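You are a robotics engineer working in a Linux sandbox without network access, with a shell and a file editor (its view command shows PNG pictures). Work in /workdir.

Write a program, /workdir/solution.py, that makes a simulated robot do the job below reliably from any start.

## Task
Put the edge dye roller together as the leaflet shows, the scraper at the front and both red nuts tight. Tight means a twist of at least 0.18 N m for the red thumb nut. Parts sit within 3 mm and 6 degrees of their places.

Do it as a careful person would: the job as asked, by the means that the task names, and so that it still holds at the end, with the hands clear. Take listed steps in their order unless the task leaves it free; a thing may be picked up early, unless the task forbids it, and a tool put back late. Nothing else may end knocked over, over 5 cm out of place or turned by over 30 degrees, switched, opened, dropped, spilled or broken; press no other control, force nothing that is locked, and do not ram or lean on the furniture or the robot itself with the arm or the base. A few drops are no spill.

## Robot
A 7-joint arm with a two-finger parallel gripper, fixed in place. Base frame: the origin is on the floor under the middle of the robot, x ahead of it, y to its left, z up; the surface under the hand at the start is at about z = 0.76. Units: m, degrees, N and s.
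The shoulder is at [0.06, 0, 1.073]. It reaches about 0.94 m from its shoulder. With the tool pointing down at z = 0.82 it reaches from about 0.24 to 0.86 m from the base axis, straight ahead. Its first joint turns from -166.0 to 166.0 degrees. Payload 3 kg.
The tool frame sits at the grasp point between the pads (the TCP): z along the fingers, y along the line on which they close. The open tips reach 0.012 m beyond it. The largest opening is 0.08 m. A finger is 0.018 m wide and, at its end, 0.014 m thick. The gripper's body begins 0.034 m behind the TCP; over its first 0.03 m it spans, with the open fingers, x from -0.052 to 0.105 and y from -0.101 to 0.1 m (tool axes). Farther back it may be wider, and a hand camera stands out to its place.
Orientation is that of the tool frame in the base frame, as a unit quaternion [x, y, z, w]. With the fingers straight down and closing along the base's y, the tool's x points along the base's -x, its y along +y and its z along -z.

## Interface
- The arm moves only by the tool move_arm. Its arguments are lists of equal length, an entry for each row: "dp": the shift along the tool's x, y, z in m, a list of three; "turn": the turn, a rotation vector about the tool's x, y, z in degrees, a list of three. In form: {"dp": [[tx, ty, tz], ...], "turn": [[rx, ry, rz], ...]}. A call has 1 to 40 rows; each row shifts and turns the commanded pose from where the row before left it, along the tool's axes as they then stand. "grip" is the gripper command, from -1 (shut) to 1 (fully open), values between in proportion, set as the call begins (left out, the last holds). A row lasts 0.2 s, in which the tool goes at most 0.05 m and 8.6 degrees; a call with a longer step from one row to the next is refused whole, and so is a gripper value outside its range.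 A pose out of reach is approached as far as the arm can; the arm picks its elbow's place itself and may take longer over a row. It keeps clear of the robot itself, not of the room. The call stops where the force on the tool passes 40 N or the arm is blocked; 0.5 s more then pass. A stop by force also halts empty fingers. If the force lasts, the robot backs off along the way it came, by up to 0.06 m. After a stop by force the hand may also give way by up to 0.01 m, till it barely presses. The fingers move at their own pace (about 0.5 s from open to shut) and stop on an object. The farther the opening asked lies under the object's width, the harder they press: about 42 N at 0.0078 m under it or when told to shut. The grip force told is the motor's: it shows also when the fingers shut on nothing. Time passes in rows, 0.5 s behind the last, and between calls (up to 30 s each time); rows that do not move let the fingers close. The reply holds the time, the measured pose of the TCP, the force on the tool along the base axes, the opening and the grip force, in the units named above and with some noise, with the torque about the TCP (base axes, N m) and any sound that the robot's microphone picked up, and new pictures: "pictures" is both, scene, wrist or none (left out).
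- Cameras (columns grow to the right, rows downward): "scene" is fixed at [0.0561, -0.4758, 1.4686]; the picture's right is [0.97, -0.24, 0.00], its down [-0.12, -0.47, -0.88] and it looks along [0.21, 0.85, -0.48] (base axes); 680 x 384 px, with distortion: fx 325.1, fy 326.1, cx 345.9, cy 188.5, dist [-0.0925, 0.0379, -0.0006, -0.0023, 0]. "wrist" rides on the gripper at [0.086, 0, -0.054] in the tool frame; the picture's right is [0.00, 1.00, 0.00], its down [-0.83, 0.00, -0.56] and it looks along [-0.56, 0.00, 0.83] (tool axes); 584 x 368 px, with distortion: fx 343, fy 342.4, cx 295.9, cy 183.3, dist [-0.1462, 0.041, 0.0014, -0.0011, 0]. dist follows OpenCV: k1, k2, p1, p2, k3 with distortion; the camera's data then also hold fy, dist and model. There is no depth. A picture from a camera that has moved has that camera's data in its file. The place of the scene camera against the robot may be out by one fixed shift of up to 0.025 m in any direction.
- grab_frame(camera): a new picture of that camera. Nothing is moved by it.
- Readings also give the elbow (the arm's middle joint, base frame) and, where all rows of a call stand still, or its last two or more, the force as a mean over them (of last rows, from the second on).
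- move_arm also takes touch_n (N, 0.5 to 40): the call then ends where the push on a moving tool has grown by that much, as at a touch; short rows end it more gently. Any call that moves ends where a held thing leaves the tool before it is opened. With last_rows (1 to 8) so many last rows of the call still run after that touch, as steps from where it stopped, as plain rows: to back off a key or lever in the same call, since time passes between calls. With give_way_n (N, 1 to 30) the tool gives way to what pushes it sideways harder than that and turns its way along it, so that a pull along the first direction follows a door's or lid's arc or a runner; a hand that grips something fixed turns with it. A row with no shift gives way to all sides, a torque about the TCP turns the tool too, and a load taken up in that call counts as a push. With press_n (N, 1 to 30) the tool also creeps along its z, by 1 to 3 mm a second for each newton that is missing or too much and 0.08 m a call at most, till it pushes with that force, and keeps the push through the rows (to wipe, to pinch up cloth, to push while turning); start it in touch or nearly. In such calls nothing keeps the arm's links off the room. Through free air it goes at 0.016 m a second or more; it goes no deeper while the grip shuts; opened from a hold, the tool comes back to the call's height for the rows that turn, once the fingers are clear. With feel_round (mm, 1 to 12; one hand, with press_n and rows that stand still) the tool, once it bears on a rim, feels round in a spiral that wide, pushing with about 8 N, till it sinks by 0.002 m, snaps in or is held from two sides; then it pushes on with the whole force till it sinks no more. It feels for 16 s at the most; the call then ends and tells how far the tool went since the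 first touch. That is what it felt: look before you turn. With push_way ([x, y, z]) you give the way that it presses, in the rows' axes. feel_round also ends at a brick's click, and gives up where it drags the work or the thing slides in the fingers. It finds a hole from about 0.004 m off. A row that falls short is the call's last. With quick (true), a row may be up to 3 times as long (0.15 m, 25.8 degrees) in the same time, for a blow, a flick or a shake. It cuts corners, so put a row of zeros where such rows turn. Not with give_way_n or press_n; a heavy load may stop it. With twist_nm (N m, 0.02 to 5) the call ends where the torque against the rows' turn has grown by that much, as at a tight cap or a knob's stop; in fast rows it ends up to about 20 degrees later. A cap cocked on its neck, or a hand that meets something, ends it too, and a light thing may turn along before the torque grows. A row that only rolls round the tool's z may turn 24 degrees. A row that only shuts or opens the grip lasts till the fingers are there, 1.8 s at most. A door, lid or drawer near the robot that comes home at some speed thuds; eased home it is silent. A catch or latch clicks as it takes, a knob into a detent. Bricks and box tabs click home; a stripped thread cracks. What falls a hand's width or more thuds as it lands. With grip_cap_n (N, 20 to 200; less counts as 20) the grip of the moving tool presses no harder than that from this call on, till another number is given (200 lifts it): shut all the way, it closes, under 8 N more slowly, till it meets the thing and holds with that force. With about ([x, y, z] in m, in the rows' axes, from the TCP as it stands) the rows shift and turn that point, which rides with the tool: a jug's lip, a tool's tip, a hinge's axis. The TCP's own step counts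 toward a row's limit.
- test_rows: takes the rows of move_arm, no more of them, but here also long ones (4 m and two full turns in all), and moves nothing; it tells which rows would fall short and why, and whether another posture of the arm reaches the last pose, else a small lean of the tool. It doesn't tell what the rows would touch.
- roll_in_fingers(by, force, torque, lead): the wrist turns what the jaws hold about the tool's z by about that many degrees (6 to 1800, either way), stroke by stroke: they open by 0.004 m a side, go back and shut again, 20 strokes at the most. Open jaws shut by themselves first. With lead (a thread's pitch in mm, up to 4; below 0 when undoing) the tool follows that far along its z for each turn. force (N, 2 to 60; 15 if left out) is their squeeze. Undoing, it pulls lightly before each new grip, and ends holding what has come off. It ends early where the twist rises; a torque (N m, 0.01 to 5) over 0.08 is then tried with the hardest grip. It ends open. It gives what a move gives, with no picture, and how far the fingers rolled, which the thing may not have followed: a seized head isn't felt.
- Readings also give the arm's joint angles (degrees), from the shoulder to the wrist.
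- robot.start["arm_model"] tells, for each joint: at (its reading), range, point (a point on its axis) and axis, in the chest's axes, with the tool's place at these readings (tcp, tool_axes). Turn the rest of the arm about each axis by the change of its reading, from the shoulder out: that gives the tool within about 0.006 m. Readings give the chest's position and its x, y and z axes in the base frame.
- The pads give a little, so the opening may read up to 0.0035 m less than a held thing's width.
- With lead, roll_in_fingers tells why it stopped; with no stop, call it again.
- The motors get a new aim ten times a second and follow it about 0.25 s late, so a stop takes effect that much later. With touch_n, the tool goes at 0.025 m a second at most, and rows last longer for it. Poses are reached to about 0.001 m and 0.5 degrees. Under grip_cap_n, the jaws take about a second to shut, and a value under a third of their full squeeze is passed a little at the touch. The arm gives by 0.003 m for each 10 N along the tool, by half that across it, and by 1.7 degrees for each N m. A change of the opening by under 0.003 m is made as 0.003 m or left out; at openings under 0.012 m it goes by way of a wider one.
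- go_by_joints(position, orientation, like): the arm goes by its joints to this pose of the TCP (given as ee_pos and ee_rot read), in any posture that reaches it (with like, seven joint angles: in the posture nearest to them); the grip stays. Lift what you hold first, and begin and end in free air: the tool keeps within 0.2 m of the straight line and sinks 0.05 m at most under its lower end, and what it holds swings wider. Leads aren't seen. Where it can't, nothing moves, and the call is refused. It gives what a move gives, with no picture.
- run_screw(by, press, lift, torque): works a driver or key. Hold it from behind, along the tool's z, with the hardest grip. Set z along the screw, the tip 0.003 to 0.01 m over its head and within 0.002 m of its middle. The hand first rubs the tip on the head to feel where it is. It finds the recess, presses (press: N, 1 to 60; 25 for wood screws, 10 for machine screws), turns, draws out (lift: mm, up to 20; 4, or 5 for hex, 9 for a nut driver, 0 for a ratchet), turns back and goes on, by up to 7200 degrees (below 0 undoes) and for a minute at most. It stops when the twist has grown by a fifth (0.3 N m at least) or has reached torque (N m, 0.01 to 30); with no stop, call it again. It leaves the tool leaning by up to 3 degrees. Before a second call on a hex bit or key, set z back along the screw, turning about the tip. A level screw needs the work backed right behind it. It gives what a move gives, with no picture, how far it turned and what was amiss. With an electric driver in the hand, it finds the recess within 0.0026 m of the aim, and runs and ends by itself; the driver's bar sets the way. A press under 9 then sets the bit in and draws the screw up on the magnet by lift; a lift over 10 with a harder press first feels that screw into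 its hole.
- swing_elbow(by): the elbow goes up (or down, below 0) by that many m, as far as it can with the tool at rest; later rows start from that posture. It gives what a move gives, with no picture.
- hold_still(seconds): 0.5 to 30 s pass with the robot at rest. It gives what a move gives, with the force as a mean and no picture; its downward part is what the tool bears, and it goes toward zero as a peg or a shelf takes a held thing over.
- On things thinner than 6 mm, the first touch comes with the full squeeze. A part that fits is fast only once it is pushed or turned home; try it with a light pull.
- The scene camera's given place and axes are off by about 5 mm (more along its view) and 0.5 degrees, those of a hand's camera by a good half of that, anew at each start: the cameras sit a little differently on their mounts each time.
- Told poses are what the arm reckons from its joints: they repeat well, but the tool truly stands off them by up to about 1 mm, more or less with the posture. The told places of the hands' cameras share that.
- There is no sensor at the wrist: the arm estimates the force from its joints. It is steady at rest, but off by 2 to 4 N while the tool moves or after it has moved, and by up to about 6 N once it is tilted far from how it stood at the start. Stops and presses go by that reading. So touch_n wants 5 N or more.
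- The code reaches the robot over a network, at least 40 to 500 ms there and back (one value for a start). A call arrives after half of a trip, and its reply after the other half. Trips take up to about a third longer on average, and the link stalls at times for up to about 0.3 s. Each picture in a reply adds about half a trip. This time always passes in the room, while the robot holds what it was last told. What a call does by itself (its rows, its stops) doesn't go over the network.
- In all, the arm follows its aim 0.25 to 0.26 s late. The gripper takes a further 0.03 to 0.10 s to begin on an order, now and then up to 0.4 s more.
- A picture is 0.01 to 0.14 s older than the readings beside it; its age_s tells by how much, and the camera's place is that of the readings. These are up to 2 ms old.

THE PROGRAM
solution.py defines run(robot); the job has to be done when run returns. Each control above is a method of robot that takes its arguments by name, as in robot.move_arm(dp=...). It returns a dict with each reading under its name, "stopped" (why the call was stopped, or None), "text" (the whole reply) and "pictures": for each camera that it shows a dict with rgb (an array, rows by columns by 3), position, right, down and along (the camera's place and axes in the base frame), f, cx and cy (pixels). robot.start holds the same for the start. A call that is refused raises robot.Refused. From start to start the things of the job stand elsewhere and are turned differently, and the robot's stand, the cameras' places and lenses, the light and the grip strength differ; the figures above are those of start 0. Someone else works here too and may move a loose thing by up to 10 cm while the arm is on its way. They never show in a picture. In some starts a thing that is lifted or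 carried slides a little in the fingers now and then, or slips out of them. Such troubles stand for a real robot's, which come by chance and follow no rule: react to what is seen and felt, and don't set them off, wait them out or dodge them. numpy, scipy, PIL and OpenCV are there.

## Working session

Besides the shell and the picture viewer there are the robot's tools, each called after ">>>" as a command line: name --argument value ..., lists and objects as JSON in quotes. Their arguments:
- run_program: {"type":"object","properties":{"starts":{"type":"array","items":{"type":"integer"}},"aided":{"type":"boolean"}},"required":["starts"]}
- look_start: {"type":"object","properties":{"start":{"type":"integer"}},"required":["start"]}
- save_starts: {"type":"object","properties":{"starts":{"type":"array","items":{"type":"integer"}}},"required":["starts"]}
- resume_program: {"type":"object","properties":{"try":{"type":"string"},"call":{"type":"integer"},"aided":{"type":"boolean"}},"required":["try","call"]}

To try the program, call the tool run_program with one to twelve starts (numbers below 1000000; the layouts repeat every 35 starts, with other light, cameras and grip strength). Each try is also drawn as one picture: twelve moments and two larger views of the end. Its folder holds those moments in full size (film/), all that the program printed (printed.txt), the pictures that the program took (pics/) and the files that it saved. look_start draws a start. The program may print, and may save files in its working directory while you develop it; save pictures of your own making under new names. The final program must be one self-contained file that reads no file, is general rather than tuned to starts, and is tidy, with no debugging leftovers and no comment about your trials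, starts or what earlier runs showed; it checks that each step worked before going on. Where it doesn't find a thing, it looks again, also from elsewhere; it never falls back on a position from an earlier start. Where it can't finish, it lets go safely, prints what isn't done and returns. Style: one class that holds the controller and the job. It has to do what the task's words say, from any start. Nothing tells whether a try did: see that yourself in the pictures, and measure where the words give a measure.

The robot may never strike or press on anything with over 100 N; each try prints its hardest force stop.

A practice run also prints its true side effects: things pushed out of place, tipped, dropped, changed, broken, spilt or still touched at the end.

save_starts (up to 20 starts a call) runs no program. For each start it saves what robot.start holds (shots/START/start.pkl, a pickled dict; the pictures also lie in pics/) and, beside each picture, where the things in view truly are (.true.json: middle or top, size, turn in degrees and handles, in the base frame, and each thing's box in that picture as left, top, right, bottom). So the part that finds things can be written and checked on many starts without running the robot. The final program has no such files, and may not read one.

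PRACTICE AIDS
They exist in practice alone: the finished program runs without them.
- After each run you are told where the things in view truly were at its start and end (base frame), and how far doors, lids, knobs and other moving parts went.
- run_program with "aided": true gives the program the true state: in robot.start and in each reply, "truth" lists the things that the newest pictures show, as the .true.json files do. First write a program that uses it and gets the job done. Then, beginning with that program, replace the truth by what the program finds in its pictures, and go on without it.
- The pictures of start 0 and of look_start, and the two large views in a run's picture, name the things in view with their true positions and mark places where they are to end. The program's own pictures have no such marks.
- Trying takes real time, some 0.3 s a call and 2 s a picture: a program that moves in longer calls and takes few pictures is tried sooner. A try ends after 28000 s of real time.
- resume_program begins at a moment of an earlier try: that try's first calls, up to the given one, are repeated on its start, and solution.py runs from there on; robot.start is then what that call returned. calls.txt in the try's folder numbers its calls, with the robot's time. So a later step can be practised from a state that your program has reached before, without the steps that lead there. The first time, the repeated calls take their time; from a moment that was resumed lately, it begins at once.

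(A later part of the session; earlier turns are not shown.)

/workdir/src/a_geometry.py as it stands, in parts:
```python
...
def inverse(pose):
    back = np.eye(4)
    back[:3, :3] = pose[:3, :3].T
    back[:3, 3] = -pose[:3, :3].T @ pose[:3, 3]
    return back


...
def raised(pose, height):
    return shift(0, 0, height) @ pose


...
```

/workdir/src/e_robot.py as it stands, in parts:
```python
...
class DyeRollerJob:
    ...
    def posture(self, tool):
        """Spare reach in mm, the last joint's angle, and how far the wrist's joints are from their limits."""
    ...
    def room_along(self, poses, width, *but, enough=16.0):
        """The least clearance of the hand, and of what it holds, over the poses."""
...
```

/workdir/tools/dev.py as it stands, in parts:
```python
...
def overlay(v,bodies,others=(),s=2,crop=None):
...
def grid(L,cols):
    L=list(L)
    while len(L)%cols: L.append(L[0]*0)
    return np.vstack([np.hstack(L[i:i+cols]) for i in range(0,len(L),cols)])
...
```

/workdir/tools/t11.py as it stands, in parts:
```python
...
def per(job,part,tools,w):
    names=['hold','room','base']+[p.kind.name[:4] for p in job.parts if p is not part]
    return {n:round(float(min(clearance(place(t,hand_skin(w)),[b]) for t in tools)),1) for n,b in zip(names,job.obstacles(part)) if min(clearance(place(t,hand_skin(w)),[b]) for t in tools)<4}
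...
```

View /workdir/view/a.png

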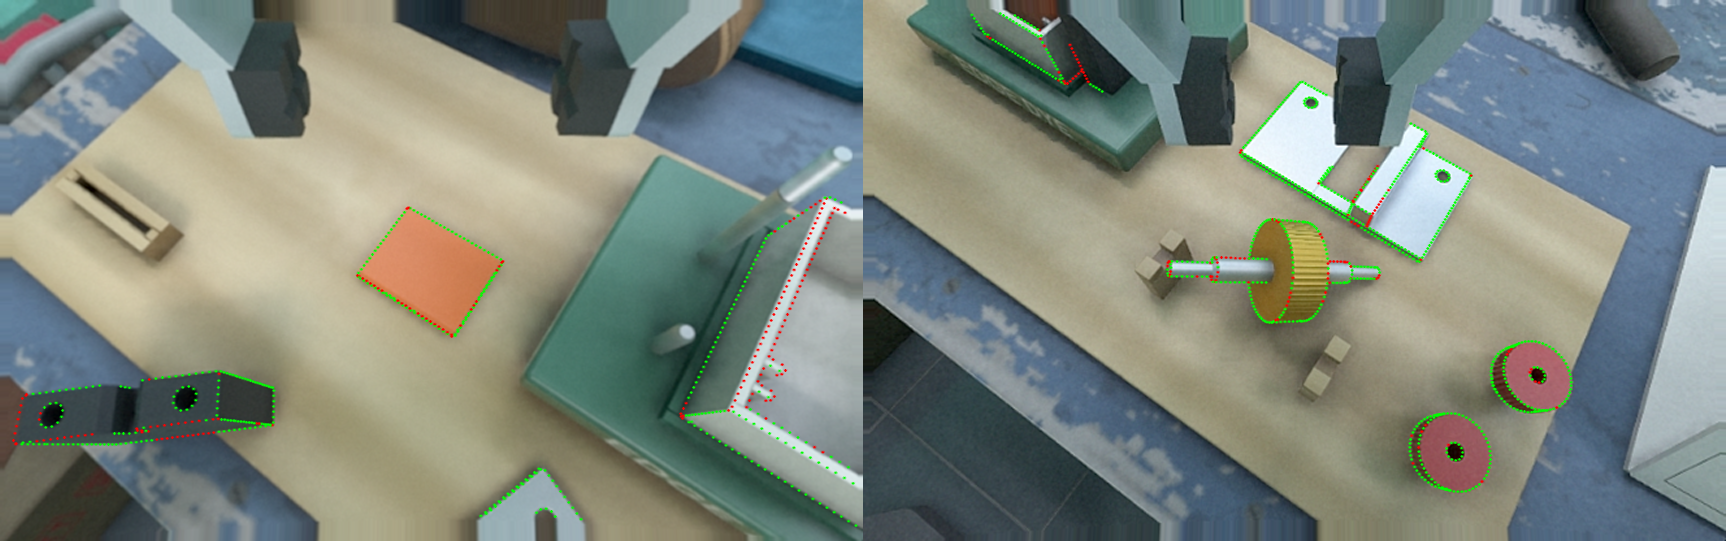

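```bash
cd /workdir; F='s/stopped in row/row/; s/the force on the tool changed by as much as was asked.*ro \[/touch [/; s/; the commanded pose.*\[/ [/'; awk -F'[c ]' '$2>=64 && $2<=135' runs/029_start1/log.txt | grep -v "\[('" | sed "$F" | cut -c1-130 | grep -v "  base 0.[5-7]" | head -34; echo; awk -F'[c ]' '$2>=252 && $2<=301' runs/029_start13/log.txt | grep -v "\[('" | grep -v "  base" | sed "$F" | cut -c1-130 | tail -32
```

```text
[c64 p20] MISHAP the scraper slipped out of the fingers
[c72 p23] inspect scraper 0.12 [ 4.7   0.62 -3.63  5.53 -4.53 -1.92]
[c84 p29] sits dye tank 0.7 0.7 [ 0.16  0.04 -0.08 -0.02 -0.19  0.4 ] [ 0.18  0.04 -0.1  -0.02 -0.21  0.41]
[c88 p31] inspect scraper 0.7 [ 0.02 -0.45  0.54 -0.35 -0.16  0.09]
[c88 p31] planned scraper
[c88 p31] plan scraper 24.72 21 [   4.07    0.     39.14   -0.   -156.     -0.  ] [  0.  -24.4  24.3   0.    0.  180. ]
[c91 p32] refit scraper 0.68 0.69 [-0.05 -0.38  0.13 -0.33  0.36  0.74]
[c98 p32] gripped 2.3 29.4 [1.4 1.2 0.2] [-0.38  0.13 -0.29  0.24 -0.08 -0.08]
[c101 p33] sight scraper 0.69 [-0.93 -0.28 -0.09  0.27 -1.42 -0.41]
[c101 p33]   off [ 0.28  0.07 48.53  0.88  1.13  0.83]
[c103 p34] sight scraper 0.7 [-0.16  0.04  0.16  0.04 -0.09 -0.11]
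[c103 p34]   off [-0.27 -0.14 41.07  0.19  0.35  0.45]
[c105 p35] sight scraper 0.67 [ 3.38 -0.    1.07 -0.28  3.2   0.24]
[c105 p35]   off [ 2.9  -2.05 35.29 -2.46 -2.44 -0.41]
[c107 p36] sight scraper 0.66 [ 1.18 -0.09  2.29  0.34  4.01 -0.12]
[c107 p36]   off [ 1.7  -1.62 27.34 -2.86 -3.26 -0.02]
[c108 p36]    stopped: row 6: touch [-1.3 -1.7  0.6]
[c108 p36]   lowered [ 0.58 -0.18 21.98 -1.05 -1.36 -0.07] [-1.3 -1.7  0.6]
[c110 p37] sight scraper 0.32 [ 0.09  0.23  0.32 -0.29 -0.49 -0.03]
[c110 p37]   base 0.45 [-0.06  0.25 -0.37 -0.05 -0.03 -0.13]
[c110 p37]   off [-1.75  1.68 18.96 -0.44 -0.63  0.06]
[c110 p37]   lowered [-2.21  1.99 18.88 -0.44 -0.63  0.06] [-2.4 -0.9  7. ]
[c112 p38] sight scraper 0.29 [ 0.01 -0.06  0.07  0.05 -0.08 -0.02]
[c112 p38]   base 0.34 [ 0.18 -0.42 -0.13 -0.12 -0.03 -0.02]
[c112 p38] MISHAP the base is not where it was
[c115 p38]    stopped: row 18: the force on the tool changed by as much as was asked [-0.7 -0.5  0.9]
[c119 p39]   base 0.48 [-0.65 -0.2   0.78  0.01  0.04  0.16]
[c123 p41] inspect scraper 0.24 [-6.07  4.13  7.51  7.51  1.97  3.92]
[c135 p47]   base 0.48 [ 0.24  0.4  -0.7  -0.04  0.   -0.07]
[c135 p47] sits dye tank 0.29 0.7 [-0.46 -0.56  0.44 -0.38  0.87  0.19] [ 3.1   1.68  5.14 -0.06 -0.11 11.71]
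[c135 p47] UNSEATED dye tank

[c267 p85]   off [ 0.4   0.1  15.87 -0.26  0.24 -0.07]
[c269 p86] sight bearing block 0.66 [ 0.04  0.01 -0.   -0.03 -0.03 -0.11]
[c269 p86]   off [ 0.38 -0.11  8.7   0.02 -0.53  0.01]
[c271 p87] sight bearing block 0.64 [ 0.17 -0.01 -0.16  0.   -0.56 -0.05]
[c271 p87]   off [-0.61  0.13  3.19 -0.36 -0.23  0.04]
[c272 p87]    stopped: row 3: touch [-1.5 -1.1 -1. ]
[c272 p87]   lowered [ 0.08  0.17 -0.46 -0.22  0.11  0.12] [-1.5 -1.1 -1. ]
[c278 p89] inspect bearing block 0.69 [ 0.13  0.66 -0.16  0.64  1.12  0.19]
[c278 p89] planned bearing block
[c278 p89] plan bearing block 27.0 78 [   7.05    0.     25.71 -171.19   -0.     55.62] [42.  0. 20.  0.  0.  0.]
[c281 p90] refit bearing block 0.68 0.71 [-0.33 -0.12 -0.61 -0.19  0.05 -0.09]
[c284 p90] gripped 59.6 43.1 [-0.9  0.2 -1.3] [-0.3   0.03 -0.55  0.38 -0.13 -0.22]
[c287 p91] sight bearing block 0.66 [ 0.88  0.27 -0.11 -0.02  2.44  0.77]
[c287 p91]   off [ 0.07  1.51 85.99 -2.01 -1.75 -0.11]
[c290 p92] sight bearing block 0.69 [ 1.52  0.06  0.19  0.22 10.84  0.39]
[c290 p92]   off [ 1.   -0.57 76.1  -7.43 -7.39 -0.58]
[c292 p93] sight bearing block 0.7 [-0.09  0.    0.04  0.13 -0.04  0.06]
[c292 p93]   off [-0.9  -0.24 70.34 -0.12 -0.25 -0.29]
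[c294 p94] sight bearing block 0.7 [-0.05 -0.01  0.04  0.11  0.02  0.09]
[c294 p94]   off [ 0.78 -0.48 65.3   0.04  0.12 -0.59]
[c295 p94]    stopped: row 9: touch [ 0.   0.3 -0.8]
[c295 p94]   lowered [ 0.54  0.21 51.27  0.1  -0.06  0.29] [ 0.   0.3 -0.8]
[c296 p94]    stopped: row 2: it sank and bears again, or is held from two sides [-2.2  0.5 -0.9]
[c297 p95] sight bearing block 0.67 [-0.02  0.01 -0.01  0.01 -0.08  0.07]
[c297 p95]   off [ 0.55  0.2  46.7  -0.41 -1.39 -0.03]
[c297 p95]   lowered [-0.06  0.37 46.98 -0.41 -1.39 -0.03] [-2.8 -0.7 -1. ]
[c299 p96] sight bearing block 0.57 [ 0.13 -0.07 -0.08  0.08  0.11 -0.05]
[c299 p96]   off [-1.39  1.16 42.55 -0.17 -3.81 -5.2 ]
[c299 p96]   lowered [-3.9   0.54 43.1  -0.17 -3.81 -5.2 ] [ 2.  -0.9 -0.8]
[c301 p97] sight bearing block 0.71 [ 0.17 -0.   -0.3   0.02 -0.06 -0.04]
[c301 p97]   off [-3.54  2.32 79.93  0.16 -3.3  -4.82]
[c301 p97] MISHAP the bearing block does not go into its place
```

```bash
cd /workdir/tools; export OMP_NUM_THREADS=1 OPENBLAS_NUM_THREADS=1; cat > /tmp/t.py <<'E'
from t11 import *
L=[]
for k in (94,95,96,97):
    job,v=at('029_start13',k); part=job.held
    target=job.base.pose@part.kind.seats[1]@inverse(part.in_hand)
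    print(k,np.array(job.posture(job.tool)),np.array(job.posture(target)),job.board[:3,:3].T@job.tool[:3,2],per(job,part,[job.tool],job.width),job.room_along([raised(target,70)],job.width))
    part.pose=v.tool@part.in_hand
    if k in (95,96): L.append(overlay(v,[],s=1.3))
cv2.imwrite('/workdir/view/a.png',grid(L,2))
E
PYTHONPATH=.:$PYTHONPATH python /tmp/t.py; cd ..;  F='s/stopped in row/row/; s/the force on the tool changed by as much as was asked.*ro \[/touch [/; s/; the commanded pose.*\[/ [/'; awk -F'[c ]' '$2>=320 && $2<=700' runs/029_start13/log.txt | grep -E "plan |lowered|MISHAP|stopped" | sed "$F" | cut -c1-125 | head -48; sed -n '295,296p' runs/029_start13/calls.txt | cut -c1-300
```

```text
94 [   1.27 -123.54   69.92] [  -2.27 -124.63   71.5 ] [-0.76 -0.01 -0.66] {} 7.6999999999999815
95 [   2.26 -125.78   72.52] [  -2.72 -124.77   71.35] [-0.74 -0.01 -0.67] {} 7.699999999999996
96 [  25.42 -129.33   79.43] [  -3.46 -124.96   71.23] [-0.72  0.09 -0.69] {} 7.6999999999999815
97 [  26.82 -127.84   81.16] [  -2.98 -124.65   71.4 ] [-0.73  0.08 -0.68] {} 7.699999999999996
[c322 p105] plan bearing block 39.1 78 [   7.05    0.     25.71 -171.19   -0.     55.62] [42.  0. 20.  0.  0.  0.]
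[c342 p110]    stopped: row 8: touch [ 0.1 -2.1 -3. ]
[c342 p110]   lowered [ 0.36  0.38 54.15  0.09 -0.1  -0.06] [ 0.1 -2.1 -3. ]
[c344 p111]   lowered [-0.02  0.46 46.04 -0.27 -1.77  1.38] [ 0.6 -4.6  5.6]
[c346 p112]   lowered [-0.98 -0.51 43.24  0.63 -2.1   1.52] [ 4.2  2.6 -1.6]
[c348 p113] MISHAP the bearing block does not go into its place
[c351 p113]    stopped: row 18: the force on the tool changed by as much as was asked [-0.3  0.   0.4]
[c392 p126]   lowered [ 0.51  0.32  0.41 -0.41 -0.37 -0.34] [-1.4 -2.5  3.6]
[c398 p128] plan bearing block 27.06 78 [   7.05    0.     25.71 -171.19   -0.     55.62] [42.  0. 20.  0.  0.  0.]
[c417 p133]    stopped: row 9: touch [-1.8 -0.6  0.7]
[c417 p133]   lowered [ 0.48 -0.23 51.18 -0.04 -0.22  0.3 ] [-1.8 -0.6  0.7]
[c418 p133]    stopped: row 2: it sank and bears again, or is held from two sides [-2.8  1.3 -1.1]
[c419 p134]   lowered [-0.92 -0.15 46.42  0.38 -3.39 -0.21] [-2.9  1.4 -0.9]
[c421 p135]   lowered [-4.29  0.39 42.76  0.16 -5.58 -5.68] [ 7.2 -6.1  3.9]
[c423 p136] MISHAP the bearing block does not go into its place
[c426 p136]    stopped: row 17: the force on the tool changed by as much as was asked [-0.5 -1.4  1. ]
[c444 p144] plan bearing block 38.91 78 [   7.05    0.     25.71 -171.19   -0.     55.62] [42.  0. 20.  0.  0.  0.]
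[c467 p149]    stopped: row 7: touch [ 0.5 -0.6 -1.5]
[c467 p149]   lowered [ 0.63 -0.52 56.16 -0.21  0.03  0.17] [ 0.5 -0.6 -1.5]
[c469 p150]   lowered [-0.21 -1.09 46.68  0.73 -1.38  2.27] [-0.1  5.9  5.9]
[c471 p151]   lowered [-0.51 -0.64 45.41 -0.33 -1.28  1.99] [ 4.4  4.3 -1.5]
[c473 p152] MISHAP the bearing block does not go into its place
[c476 p152]    stopped: row 18: the force on the tool changed by as much as was asked [ 0.1 -0.4  2.7]
[c516 p165]   lowered [-0.2   0.31  0.11  0.22  0.22  0.  ] [-1.1 -2.9  4.1]
[c522 p167] plan bearing block 28.23 78 [   7.05    0.     25.71 -171.19   -0.     55.62] [42.  0. 20.  0.  0.  0.]
[c534 p169] MISHAP the bearing block does not go into its place
[c537 p169]    stopped: row 19: the force on the tool changed by as much as was asked [-0.5  0.4  1. ]
[c576 p182]    stopped: row 3: touch [-0.5 -2.2  1. ]
[c576 p182]   lowered [ 0.38 -0.28 -0.26  0.24  0.03 -0.39] [-0.5 -2.2  1. ]
[c582 p184] plan bearing block 28.5 78 [   7.05    0.     25.71 -171.19   -0.     55.62] [42.  0. 20.  0.  0.  0.]
[c604 p189]    stopped: row 9: touch [-0.9  0.1  0.5]
[c604 p189]   lowered [-0.01  0.09 50.49  0.13 -0.51  0.08] [-0.9  0.1  0.5]
[c605 p189]    stopped: row 2: it sank and bears again, or is held from two sides [-2.9 -0.3 -0.9]
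[c606 p190]   lowered [-2.03  0.99 44.58 -0.9  -3.57 -1.78] [-2.5 -0.3 -1.5]
[c608 p191]   lowered [-3.86  1.25 42.79 -0.24 -4.74 -5.5 ] [-1.5 -5.   6.3]
[c610 p192] MISHAP the bearing block does not go into its place
[c613 p192]    stopped: row 20: the force on the tool changed by as much as was asked [-0.5 -0.1  0.9]
[c631 p200] plan bearing block 49.63 78 [  10.71    0.     41.89 -168.04   -0.     64.51] [42.  0. 20.  0.  0.  0.]
[c654 p205]    stopped: row 5: touch [-1.  -1.6  0.6]
[c654 p205]   lowered [ 0.35  0.08 63.21  0.14 -0.15 -0.18] [-1.  -1.6  0.6]
[c655 p205]    stopped: row 2: it sank and bears again, or is held from two sides [ 0.7 -1.9 -1.7]
[c656 p206]   lowered [ 0.56  0.13 47.85  0.73  0.44  0.02] [ 0.3 -2.3 -1.6]
[c657 p206]    stopped: row 2: it sank and bears again, or is held from two sides [-0.8 -2.1  1.7]
[c658 p207]   lowered [ 0.39 -1.8  20.71  2.19  0.55 -2.93] [-1.3 -2.2  1.1]
[c672 p213]    stopped: row 14: the force on the tool changed by as much as was asked [ 0.7 -4.3  3. ]
[c672 p213]   lowered [ 0.54 -1.44  0.81  0.02  0.11 -0.23] [ 0.7 -4.3  3. ]
[c679 p216] plan roller 14.54 34 [  0.     0.    20.   127.28 127.28   0.  ] [  0.   0.  56.   0.   0. 180.]
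[c697 p221]   lowered [-1.07  0.54  0.25  0.15 -0.2   0.26] [-1.4 -1.8  3.4]
295 611.6 s move_arm
296 618.8 s move_arm
```

View /workdir/view/a.png

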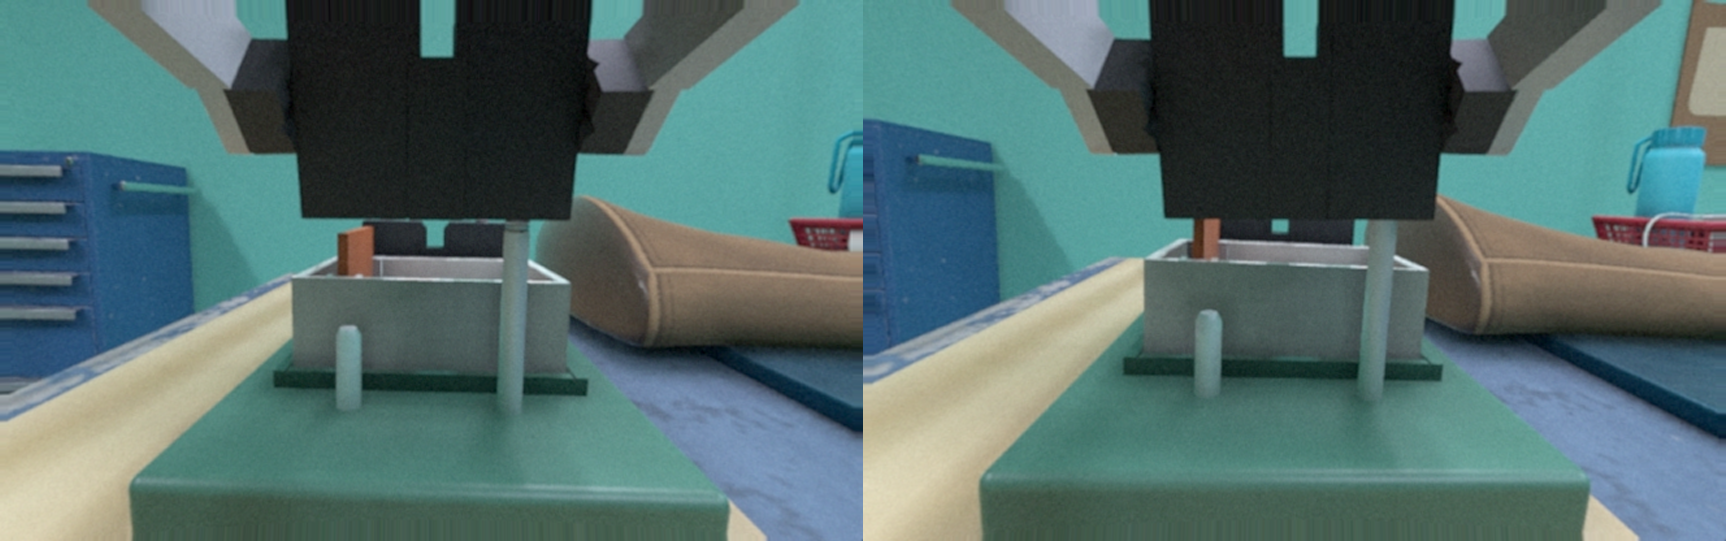

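```bash
cd /workdir; ls; wc -l src/*; cat build.sh
```

```text
build.sh
exp
pics
runs
shots
solution.py
src
src_old1
src_old2
src_old3
start0
tools
view
  216 src/a_geometry.py
  179 src/b_parts.py
  154 src/c_vision.py
  216 src/d_search.py
  283 src/e_robot.py
   78 src/f_find.py
  215 src/g_hands.py
   65 src/h_nuts.py
  155 src/z_run.py
   61 src/zz_dev.py
 1622 total
cat /workdir/src/*.py $1 > /workdir/solution.py
```

```bash
cd /workdir; cat src/a_geometry.py src/b_parts.py
```

```text
from collections import Counter
from contextlib import suppress
from itertools import product
from types import SimpleNamespace as Record

import cv2
import numpy as np
from scipy.spatial.transform import Rotation

X, Y, Z = np.eye(3)


# ---------------------------------------------------------------- poses

def shift(x=0.0, y=0.0, z=0.0):
    pose = np.eye(4)
    pose[:3, 3] = x, y, z
    return pose


def spin(axis, degrees):
    pose = np.eye(4)
    pose[:3, :3] = Rotation.from_rotvec(np.radians(degrees) * np.asarray(axis, float)).as_matrix()
    return pose


def spin_about(point, axis, degrees):
    return shift(*point) @ spin(axis, degrees) @ shift(*-np.asarray(point, float))


def inverse(pose):
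    back = np.eye(4)
    back[:3, :3] = pose[:3, :3].T
    back[:3, 3] = -pose[:3, :3].T @ pose[:3, 3]
    return back


def place(pose, points):
    return np.asarray(points, float) @ pose[:3, :3].T + pose[:3, 3]


def place_all(poses, points):
    return points @ poses[:, :3, :3].transpose(0, 2, 1) + poses[:, None, :3, 3]


def unit(vector):
    return vector / np.maximum(np.linalg.norm(vector, axis=-1, keepdims=True), 1e-9)


def turn_of(matrix):
    """The rotation vector, in degrees."""
    return np.degrees(Rotation.from_matrix(matrix[:3, :3]).as_rotvec())


def offset(first, second):
    """Shift and turn that lead from one pose to another, along the outer axes."""
    return np.r_[second[:3, 3] - first[:3, 3], turn_of(second[:3, :3] @ first[:3, :3].T)]


def nudged(pose, step):
    """The pose after a shift and a turn about its origin, along the outer axes."""
    new = spin(step[3:], 1.0) @ pose
    new[:3, 3] = pose[:3, 3] + step[:3]
    return new


def raised(pose, height):
    return shift(0, 0, height) @ pose


def levelled(pose):
    return shift(*pose[:3, 3]) @ spin(Z, np.degrees(np.arctan2(pose[1, 0], pose[0, 0])))


def dot(a, b):
    return (a * b).sum(-1)


def angle_between(a, b):
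    return np.degrees(np.arccos(np.clip(dot(unit(a), unit(b)), -1, 1)))


def swing(pose, way):
    """The least turn that points a pose's z axis that way."""
    return unit(np.cross(pose[:3, 2], way)) * angle_between(pose[:3, 2], way)


def wrap(degrees):
    return (degrees + 180.0) % 360.0 - 180.0


# ---------------------------------------------------------------- shapes

def box(x0, x1, y0, y1, z0, z1):
    """A solid as one row: middle, half sizes, and which axes are round."""
    low, high = np.array([x0, y0, z0], float), np.array([x1, y1, z1], float)
    return np.r_[(low + high) / 2, abs(high - low) / 2, 0, 0, 0]


def post(x, y, radius, z0, z1):
    return np.array([x, y, (z0 + z1) / 2, radius, radius, abs(z1 - z0) / 2, 1, 1, 0])


def axle(radius, x0, x1):
    return np.array([(x0 + x1) / 2, 0, 0, abs(x1 - x0) / 2, radius, radius, 0, 1, 1])


def distance(solids, points):
    """Signed distance from each point to the nearest solid."""
    if not len(solids):
        return np.full(len(points), 1e6)
    middle, half, bent = solids.T.reshape(3, 3, -1, 1)
    away = abs(points.T.copy()[:, None] - middle)
    gap = np.where(bent > 0, np.sqrt((away * away * bent).sum(0)), away) - half
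    outside = np.sqrt((np.maximum(gap, 0) ** 2 * (1 - bent / 2)).sum(0))
    return (outside + np.minimum(gap.max(0), 0)).min(0)


def blocked(solids, points, eye, grow):
    """Whether a solid, grown by so much, lies between each point and the eye."""
    middle, half, bent = solids.T.reshape(3, 3, -1, 1)
    half, start, ray = half + grow, points.T.copy()[:, None] - middle, (eye - points).T.copy()[:, None]
    ray = np.where(abs(ray) < 1e-6, 1e-6, ray)
    one, two = (-half - start) / ray, (half - start) / ray
    enter, leave = np.minimum(one, two).max(0), np.maximum(one, two).min(0)
    a = np.maximum((ray * ray * bent).sum(0), 1e-9)
    b = (ray * start * bent).sum(0)
    c = (start * start * bent).sum(0) - (half * bent).max(0) ** 2
    square = b * b - a * c
    root = np.sqrt(np.maximum(square, 0))
    is_round = bent.any(0)
    enter = np.where(is_round, np.maximum(enter, (-b - root) / a), enter)
    leave = np.where(is_round, np.minimum(leave, (-b + root) / a), leave)
    return ((np.maximum(enter, 0) < np.minimum(leave, 1)) & (~is_round | (square > 0))).any(0)


def spread(half, step):
    count = max(1, int(round(2 * half / step)))
    return (np.arange(count) + 0.5) / count * 2 - 1


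def rims(solid, step):
    """Points along the edges of one solid: place, direction and the two faces' normals."""
    middle, half, bent = solid[:3], solid[3:6], solid[6:]
    rows = []
    for k in range(3):
        along, u, v = np.roll(np.eye(3), -k, axis=0)
        if not bent.any():
            for i, j, s in product((-1, 1), (-1, 1), spread(half[k], step)):
                rows.append([middle + half * (s * along + i * u + j * v), along, i * u, j * v])
        elif not bent[k]:
            for i, s in product((-1, 1), np.pi * spread(max(np.pi * (half @ u), 6 * step), step)):
                out = np.cos(s) * u + np.sin(s) * v
                rows.append([middle + half * (i * along + out), np.cross(along, out), i * along, out])
    return rows


def skin(solid, step):
    """Points all over the surface of one solid."""
    middle, half, bent = solid[:3], solid[3:6], solid[6:]
    grid = np.array(list(product(*[np.linspace(-1, 1, int(np.ceil(2 * h / step)) + 1) for h in half])))
    grid = grid[abs(grid).max(1) > 0.999]
    if bent.any():
        scale = abs(grid * bent).max(1) / np.maximum(np.linalg.norm(grid * bent, axis=1), 1e-9)
        grid = np.where(bent > 0, grid * scale[:, None], grid)
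    return middle + half * grid


def shape(solids, holes=(), blunt=(), step=2.0):
    """A body made of solids, with its sharp edges (none inside the blunt zones), its skin and points under that."""
    solids, holes, blunt = (np.reshape(s, (-1, 9)) for s in (solids, holes, blunt))
    rows = np.array([row for solid in [*solids, *holes] for row in rims(solid, step)])
    filled = 0
    for i, j in product((-0.2, 0.2), repeat=2):
        probe = rows[:, 0] + i * rows[:, 2] + j * rows[:, 3]
        filled = filled + ((distance(solids, probe) < 0) & (distance(holes, probe) > 0))
    rows = rows[(filled % 2 == 1) & (distance(blunt, rows[:, 0]) > 0)]
    rows = rows[np.sort(np.unique(np.round(rows[:, 0], 1), axis=0, return_index=True)[1])]
    points = np.vstack([skin(solid, 2 * step) for solid in solids])
    points = points[distance(solids, points) > -0.1]
    core = np.vstack([skin(np.r_[s[:3], np.maximum(s[3:6] - 2.5, 0.1), s[6:]], 2 * step) for s in solids])
    middle = (points.min(0) + points.max(0)) / 2
    return Record(solids=solids, blunt=blunt, edges=rows[:, 0], ways=rows[:, 1], faces=rows[:, 2:], step=step,
                  skin=points, core=core[distance(holes, core) > 1.5], middle=middle,
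                  radius=np.linalg.norm(points - middle, axis=1).max())


def joined(forms, shifts):
    """One shape out of several, each shifted to its place in the first."""
    rows = [(form.solids + np.r_[by, np.zeros(6)], form.blunt + np.r_[by, np.zeros(6)], form.edges + by, form.ways, form.faces)
            for form, by in zip(forms, shifts)]
    solids, blunt, edges, ways, faces = map(np.concatenate, zip(*rows))
    return Record(solids=solids, blunt=blunt, edges=edges, ways=ways, faces=faces, step=forms[0].step,
                  middle=forms[0].middle, radius=np.linalg.norm(edges - forms[0].middle, axis=1).max())


def outline(form, eye):
    """The edges of a shape and the flanks of its round solids: points, directions, and faces turned to the eye."""
    points, ways = [form.edges], [form.ways]
    facing = (dot(form.faces, (eye - form.edges)[:, None]) > 0).sum(1)
    for solid in form.solids[form.solids[:, 6:].any(1)]:
        middle, half, bent = solid[:3], solid[3:6], solid[6:]
        along, radius, toward = 1 - bent, (half * bent).max(), (eye - middle) * bent
        if np.linalg.norm(toward) > 1.5 * radius:
            cos = radius / np.linalg.norm(toward)
            run = spread(half @ along, form.step)[:, None] * half * along
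            for side in (-1, 1):
                out = cos * unit(toward) + side * np.sqrt(1 - cos * cos) * np.cross(along, unit(toward))
                flank = middle + radius * out + run
                flank = flank[distance(form.blunt, flank) > 0]
                points.append(flank)
                ways.append(np.tile(along, (len(flank), 1)))
                facing = np.r_[facing, np.ones(len(flank))]
    return np.vstack(points), np.vstack(ways), facing


# ---------------------------------------------------------------- the kit (mm)

SIDES = (-1, 1)
BASE = shape([box(-74.2, 74.2, -54.3, 54.3, 0, 19.3), box(-72, 72, -52, 52, 19, 19.8),
              *[box(-32.5, 32.5, 39 * s, 42.4 * s, 19.8, 24.6) for s in SIDES],
              *[box(29.2 * s, 32.5 * s, -39, 39, 19.8, 24.6) for s in SIDES],
              *[post(42 * s, 20, 2.85, 19.8, 81.5) for s in SIDES], *[post(42 * s, 20, 2, 80, 82.3) for s in SIDES],
              *[post(42 * s, -20, 2.4, 19.8, 39.5) for s in SIDES], *[post(42 * s, -20, 2, 39, 40.1) for s in SIDES]],
             blunt=[box(-80, 80, -60, 60, -1, 4), box(-50, 50, 10, 30, 80, 82), box(-50, 50, -30, -10, 38, 39.8),
                    *[box(70 * s, 73 * s, -53, 53, 18, 21) for s in SIDES],
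                    *[box(-73, 73, 50 * s, 53 * s, 18, 21) for s in SIDES]], step=2.5)
TANK = shape([box(-28, 28, -38, 38, 1.5, 3.5), box(-26.5, 26.5, -36.5, 36.5, 0, 2),
              *[box(25 * s, 28 * s, -38, 38, 3, 30) for s in SIDES],
              *[box(-25, 25, 35 * s, 38 * s, 3, 30) for s in SIDES],
              *[box(20.2 * s, 25 * s, y - 1, y + 1, 3, 30) for s in SIDES for y in (-28.5, -20.3)]],
             blunt=[box(-24.5, 24.5, -33, -18, 0, 27), box(-27, 27, -37, 37, -1, 2)])
SCRAPER = shape([box(-24, 24, -1.5, 1.5, 0, 38)])
BLOCK = shape([box(-6.9, 6.9, -29.9, 29.9, 0, 33), *[box(-6.9, 6.9, 3.5 * s, 29.9 * s, 32, 43.8) for s in SIDES]],
              holes=[post(0, 20 * s, 3.45, 0, 43.8) for s in SIDES], blunt=[box(-8, 8, -6, 6, 40, 45)])
ROLLER = shape([axle(21.85, -8, 8), axle(4.95, -32.2, 32.2), axle(2.85, -50, 50)])
PLATE = shape([*[box(10.3 * s, 54.9 * s, -30, 30, 0, 3.9) for s in SIDES],
               *[box(-11, 11, 22.4 * s, 30 * s, 0, 3.9) for s in SIDES], box(12.4, 23.4, -29.8, 29.8, 3, 15.7)],
              holes=[post(42 * s, 20, 3.6, 0, 3.9) for s in SIDES])
NUT = shape([post(0, 0, 13.8, 14.1, 24.9), post(0, 0, 6.8, 0, 15)], holes=[post(0, 0, 3.1, 0, 24.9)], step=1.5)


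# In the base's frame: x along the board, y away from the lettered front, z up from the board's top.
BOARD = box(-310, 310, -135, 75, -9, 0)
BOARD_FORM = shape([BOARD], step=3.0)
BENCH_TOP = -9.0
SPOTS = np.array(list(product(np.arange(-372.0, 340, 3), np.arange(-171.0, 110, 3))))
BENCH_HEIGHT = 760.0
APPROACH = 40.0
RELEASE = 8.0
NUT_OPENING = 37.6
PLATE_TOP = 68.0
THREAD = 6.0
PITCH = 1.0
TWIST = 0.22
NUT_GRIP = 30
CHEST = np.array([0, 0, 1.073])
HOLDERS = shape([*[box(-288, -232, -90 + 2 * s, -90 + 7 * s, 0, 12) for s in SIDES],
                 *[box(170 + 36 * i, 170 + 44 * i, -85 + 3.5 * j, -85 + 12 * j, 0, 28) for i in SIDES for j in SIDES],
                 *[box(170 + 36 * i, 170 + 44 * i, -90, -80, 0, 22) for i in SIDES]])
HOLDER_TOP = shift(-260, -90, 12)
# The tops of board and bench are set 3 mm low here, since the fingertips may go down till they touch them.
ROOM = Record(middle=np.zeros(3), radius=2000.0, solids=np.array([
    box(-310, 310, -135, 75, -20, -3), box(-900, 900, -175, 900, -60, BENCH_TOP - 3),
    box(-900, -90, 95, 900, BENCH_TOP, 50), box(-90, 900, 130, 900, BENCH_TOP, 28),
    box(340, 900, -110, 200, BENCH_TOP, 265)]))

# Shares of an outline that a picture bears out.
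SURE, LIKELY, CHANCE = 0.55, 0.45, 0.3

# Colours as ranges of log red/green, log blue/green and log brightness, each less that of the board's wood.
USUAL_WOOD = np.array([0.05, -0.19, -0.45])
WOOD = [(-0.1, 0.14), (-0.16, 0.09), (-0.7, 0.6)]
GREEN = [(-0.8, -0.24), (-0.02, 0.25), (-1.1, 0.3)]


def resting(form, turn=np.eye(4), period=360):
    """A way to lie on a flat top, and the turn about the vertical after which it looks the same."""
    middle = place(turn, form.middle)
    return shift(-middle[0], -middle[1], -place(turn, form.skin)[:, 2].min()) @ turn, period


def grasps(form, axis, width, pivots, rank=0.0, step=2.0):
    """Tool poses in a part's frame that close along an axis, from all round it and to all depths.

    The deeper and the more centrally the pads hold the part, the lower is a grasp's cost."""
    start = Y if abs(axis @ Z) > 0.5 else -Z
    frame = np.eye(4)
    frame[:3, :3] = np.c_[np.cross(axis, start), axis, start]
    leans = np.array([spin(axis, lean) @ frame for lean in range(0, 360, 6)])
    backs = np.array([shift(0, 0, -back) for back in np.arange(-10, 21, step)])
    tools = np.concatenate([(shift(*pivot) @ leans[:, None] @ backs).reshape(-1, 4, 4) for pivot in pivots])
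    pad = np.array(list(product(np.arange(-8.5, 9, 1.7), [width / 2 - 1.2], np.arange(-9.5, 12, 1.5))))
    holds = np.all([distance(form.solids, place_all(tools, pad * (1, s, 1)).reshape(-1, 3)) < 0 for s in SIDES], 0)
    holds = holds.reshape(len(tools), -1)
    area, depth = 2.5 * holds.sum(1), (holds * (12 - pad[:, 2])).max(1)
    askew = np.linalg.norm(np.cross(form.middle - tools[:, :3, 3], tools[:, :3, 2]), axis=1)
    costs = rank + 150 / (depth + 3) + 150 / (area + 3) + 0.12 * askew
    return [Record(tool=tool @ half, width=width, cost=cost)
            for tool, cost in zip(tools[area > 0], costs[area > 0]) for half in HALF_TURN]


def kind_of(name, form, colour, rests, holds, twins, seats, lead, slides_home=0.0, coloured=None, flat=()):
    """A kind of part: lead is how high over its seat it first meets the others, and it may be let go slides_home short."""
    perches = [HOLDER_TOP @ spin(Z, yaw) @ resting(form, turn)[0] for turn in flat for yaw in range(0, 360, 30)]
    return Record(name=name, form=form, colour=colour, rests=rests, twins=twins, seats=seats, lead=lead, perches=perches,
                  slides_home=slides_home, coloured=form.core if coloured is None else coloured, grasps=holds,
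                  tools=np.array([grasp.tool for grasp in holds]), costs=np.array([grasp.cost for grasp in holds]))


SAME, HALF_TURN = [np.eye(4)], [np.eye(4), spin(Z, 180)]
BASE_KIND = kind_of("base", BASE, GREEN, [resting(BASE)], [], SAME, [], 0)
KINDS = [
    kind_of("dye tank", TANK, [(-0.22, -0.02), (0.05, 0.26), (-0.85, 0.7)],
            [resting(TANK), resting(TANK, spin(X, 90))],
            grasps(TANK, X, 56, product([0], (0, -12, 12), [18]))
            + grasps(TANK, Y, 76, [(0, 0, 18)], 8)
            + grasps(TANK, Y, 3, [(0, 36.5, 18), (0, -36.5, 18)], 4)
            + grasps(TANK, X, 3, [(26.5 * s, 0, 18) for s in SIDES], 4),
            SAME, [shift(0, 0, 20)], 5),
    kind_of("scraper", SCRAPER, [(0.25, 1.1), (-1.3, 0.0), (-2.0, 0.4)],
            [resting(SCRAPER, period=180), resting(SCRAPER, spin(X, 90), 180)],
            grasps(SCRAPER, X, 48, product([0], [0], (8, 19, 30)), step=1.0)
            + grasps(SCRAPER, Y, 3, product((0, -13, 13), [0], [30]), 10),
            [half @ spin_about((0, 0, 19), X, a) for half in HALF_TURN for a in (0, 180)], [shift(0, -24.4, 24.3)], 26, 9,
            flat=[spin(X, 90)]),
    kind_of("bearing block", BLOCK, [(-0.45, 0.05), (-0.06, 0.38), (-3.5, -0.42)],
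            [resting(BLOCK, period=180), resting(BLOCK, spin(Y, 90))],
            grasps(BLOCK, X, 14, product([0], (-16, 0, 16), [30])) + grasps(BLOCK, Y, 60, product([0], [0], (16, 30)))
            + grasps(BLOCK, Z, 44, [(0, 0, 21.9)], 4, 1.0),
            HALF_TURN, [shift(42 * s, 0, 20) for s in SIDES], 62, flat=[spin(Y, 90)]),
    kind_of("roller", ROLLER, [(-0.02, 0.34), (-1.8, -0.25), (-1.4, 0.6)],
            [resting(ROLLER, period=180), resting(ROLLER, spin(Y, 23))],
            grasps(ROLLER, X, 16, [(0, 0, 0)], step=1.0),
            [half @ spin(X, a) for half in HALF_TURN for a in range(0, 360, 6)], [shift(0, 0, 56)], 11,
            coloured=ROLLER.core[np.hypot(*ROLLER.core[:, 1:].T) > 12]),
    kind_of("fence plate", PLATE, [(-0.42, -0.02), (0.06, 0.33), (-0.8, 1.0)],
            [resting(PLATE)],
            grasps(PLATE, Y, 60, product((14, 18, 22), [0], [8]), step=1.0)
            + grasps(PLATE, X, 11, product([17.9], (0, -14, 14), [10]), 3),
            SAME, [shift(0, 0, 64)], 18),
    kind_of("thumb nut", NUT, [(0.33, 1.6), (-0.2, 0.45), (-2.2, 0.5)],
            [resting(NUT, spin(X, tip), 360 if tip % 180 else 1) for tip in (0, 64, 180, 90)],
            [grasp for a in range(0, 180, 20) for grasp in grasps(NUT, spin(Z, a)[:3, 0], 27.6, [(0, 0, 19.5)], step=3.0)],
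            [spin(Z, a) for a in range(0, 360, 20)], [shift(42 * s, 20, PLATE_TOP + THREAD) for s in SIDES], 8.5)]
THUMB_NUT = KINDS[-1]


def finger_solids(width):
    gap = width / 2
    return np.array([solid for s in SIDES for solid in (
        box(-9, 9, s * gap, s * (gap + 14), -6, 12), box(-10, 10, s * (gap + 3), s * (gap + 21), -18, -6),
        box(-11, 11, s * (gap + 3), s * (gap + 27), -34, -18))])


FINGER_SKIN = np.vstack([skin(solid, 4) for solid in finger_solids(0)[3:]])
PALM_SKIN = np.vstack([skin(box(-32, 32, -102, 102, -48, -34), 5), skin(box(-50, 32, -102, 102, -126, -48), 14),
                       skin(box(66, 106, -16, 16, -76, -34), 8), skin(post(0, 0, 60, -260, -126), 30)])
TIP_CORNERS = np.array([*product((-9, 9), (-16, 16), [12])])
HAND_CORNERS = np.array([*TIP_CORNERS, *product((-33, 33), (-102, 102), [-33]), (-51, 0, -47), (107, 0, -33)])


def hand_skin(width):
    finger = FINGER_SKIN + (0, width / 2, 0)
    return np.vstack([finger, finger * (1, -1, 1), PALM_SKIN])


def fingers_at(tool, width):
    return Record(pose=tool, form=Record(solids=finger_solids(width), middle=np.zeros(3), radius=width / 2 + 46))


def clearance(points, bodies, enough=20.0):
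    """The least distance from the points to the bodies, counted up to what is enough."""
    least, points = enough, points.T.copy()
    for body in bodies:
        solids, local = body.form.solids, body.pose[:3, :3].T @ (points - body.pose[:3, 3:])
        low, high = solids[:, :3] - solids[:, 3:6] - max(least, 0), solids[:, :3] + solids[:, 3:6] + max(least, 0)
        near = ((low < local.max(1)) & (high > local.min(1))).all(1)
        if near.any():
            inside = ((local > low[near].min(0)[:, None]) & (local < high[near].max(0)[:, None])).all(0)
            least = distance(solids[near], local[:, inside].T).min(initial=least)
    return least


def tightness(room):
    """The cost of having only so much room round the hand."""
    return 20 / min(room, 8) - 2.5 if room > 1.5 else np.inf


def is_close(form, first, second):
    """Whether two poses of a part are the same, for the purposes of the job."""
    moved = np.linalg.norm(place(first, form.middle) - place(second, form.middle))
    return moved < 2.5 and np.linalg.norm(offset(first, second)[3:]) < 5
```

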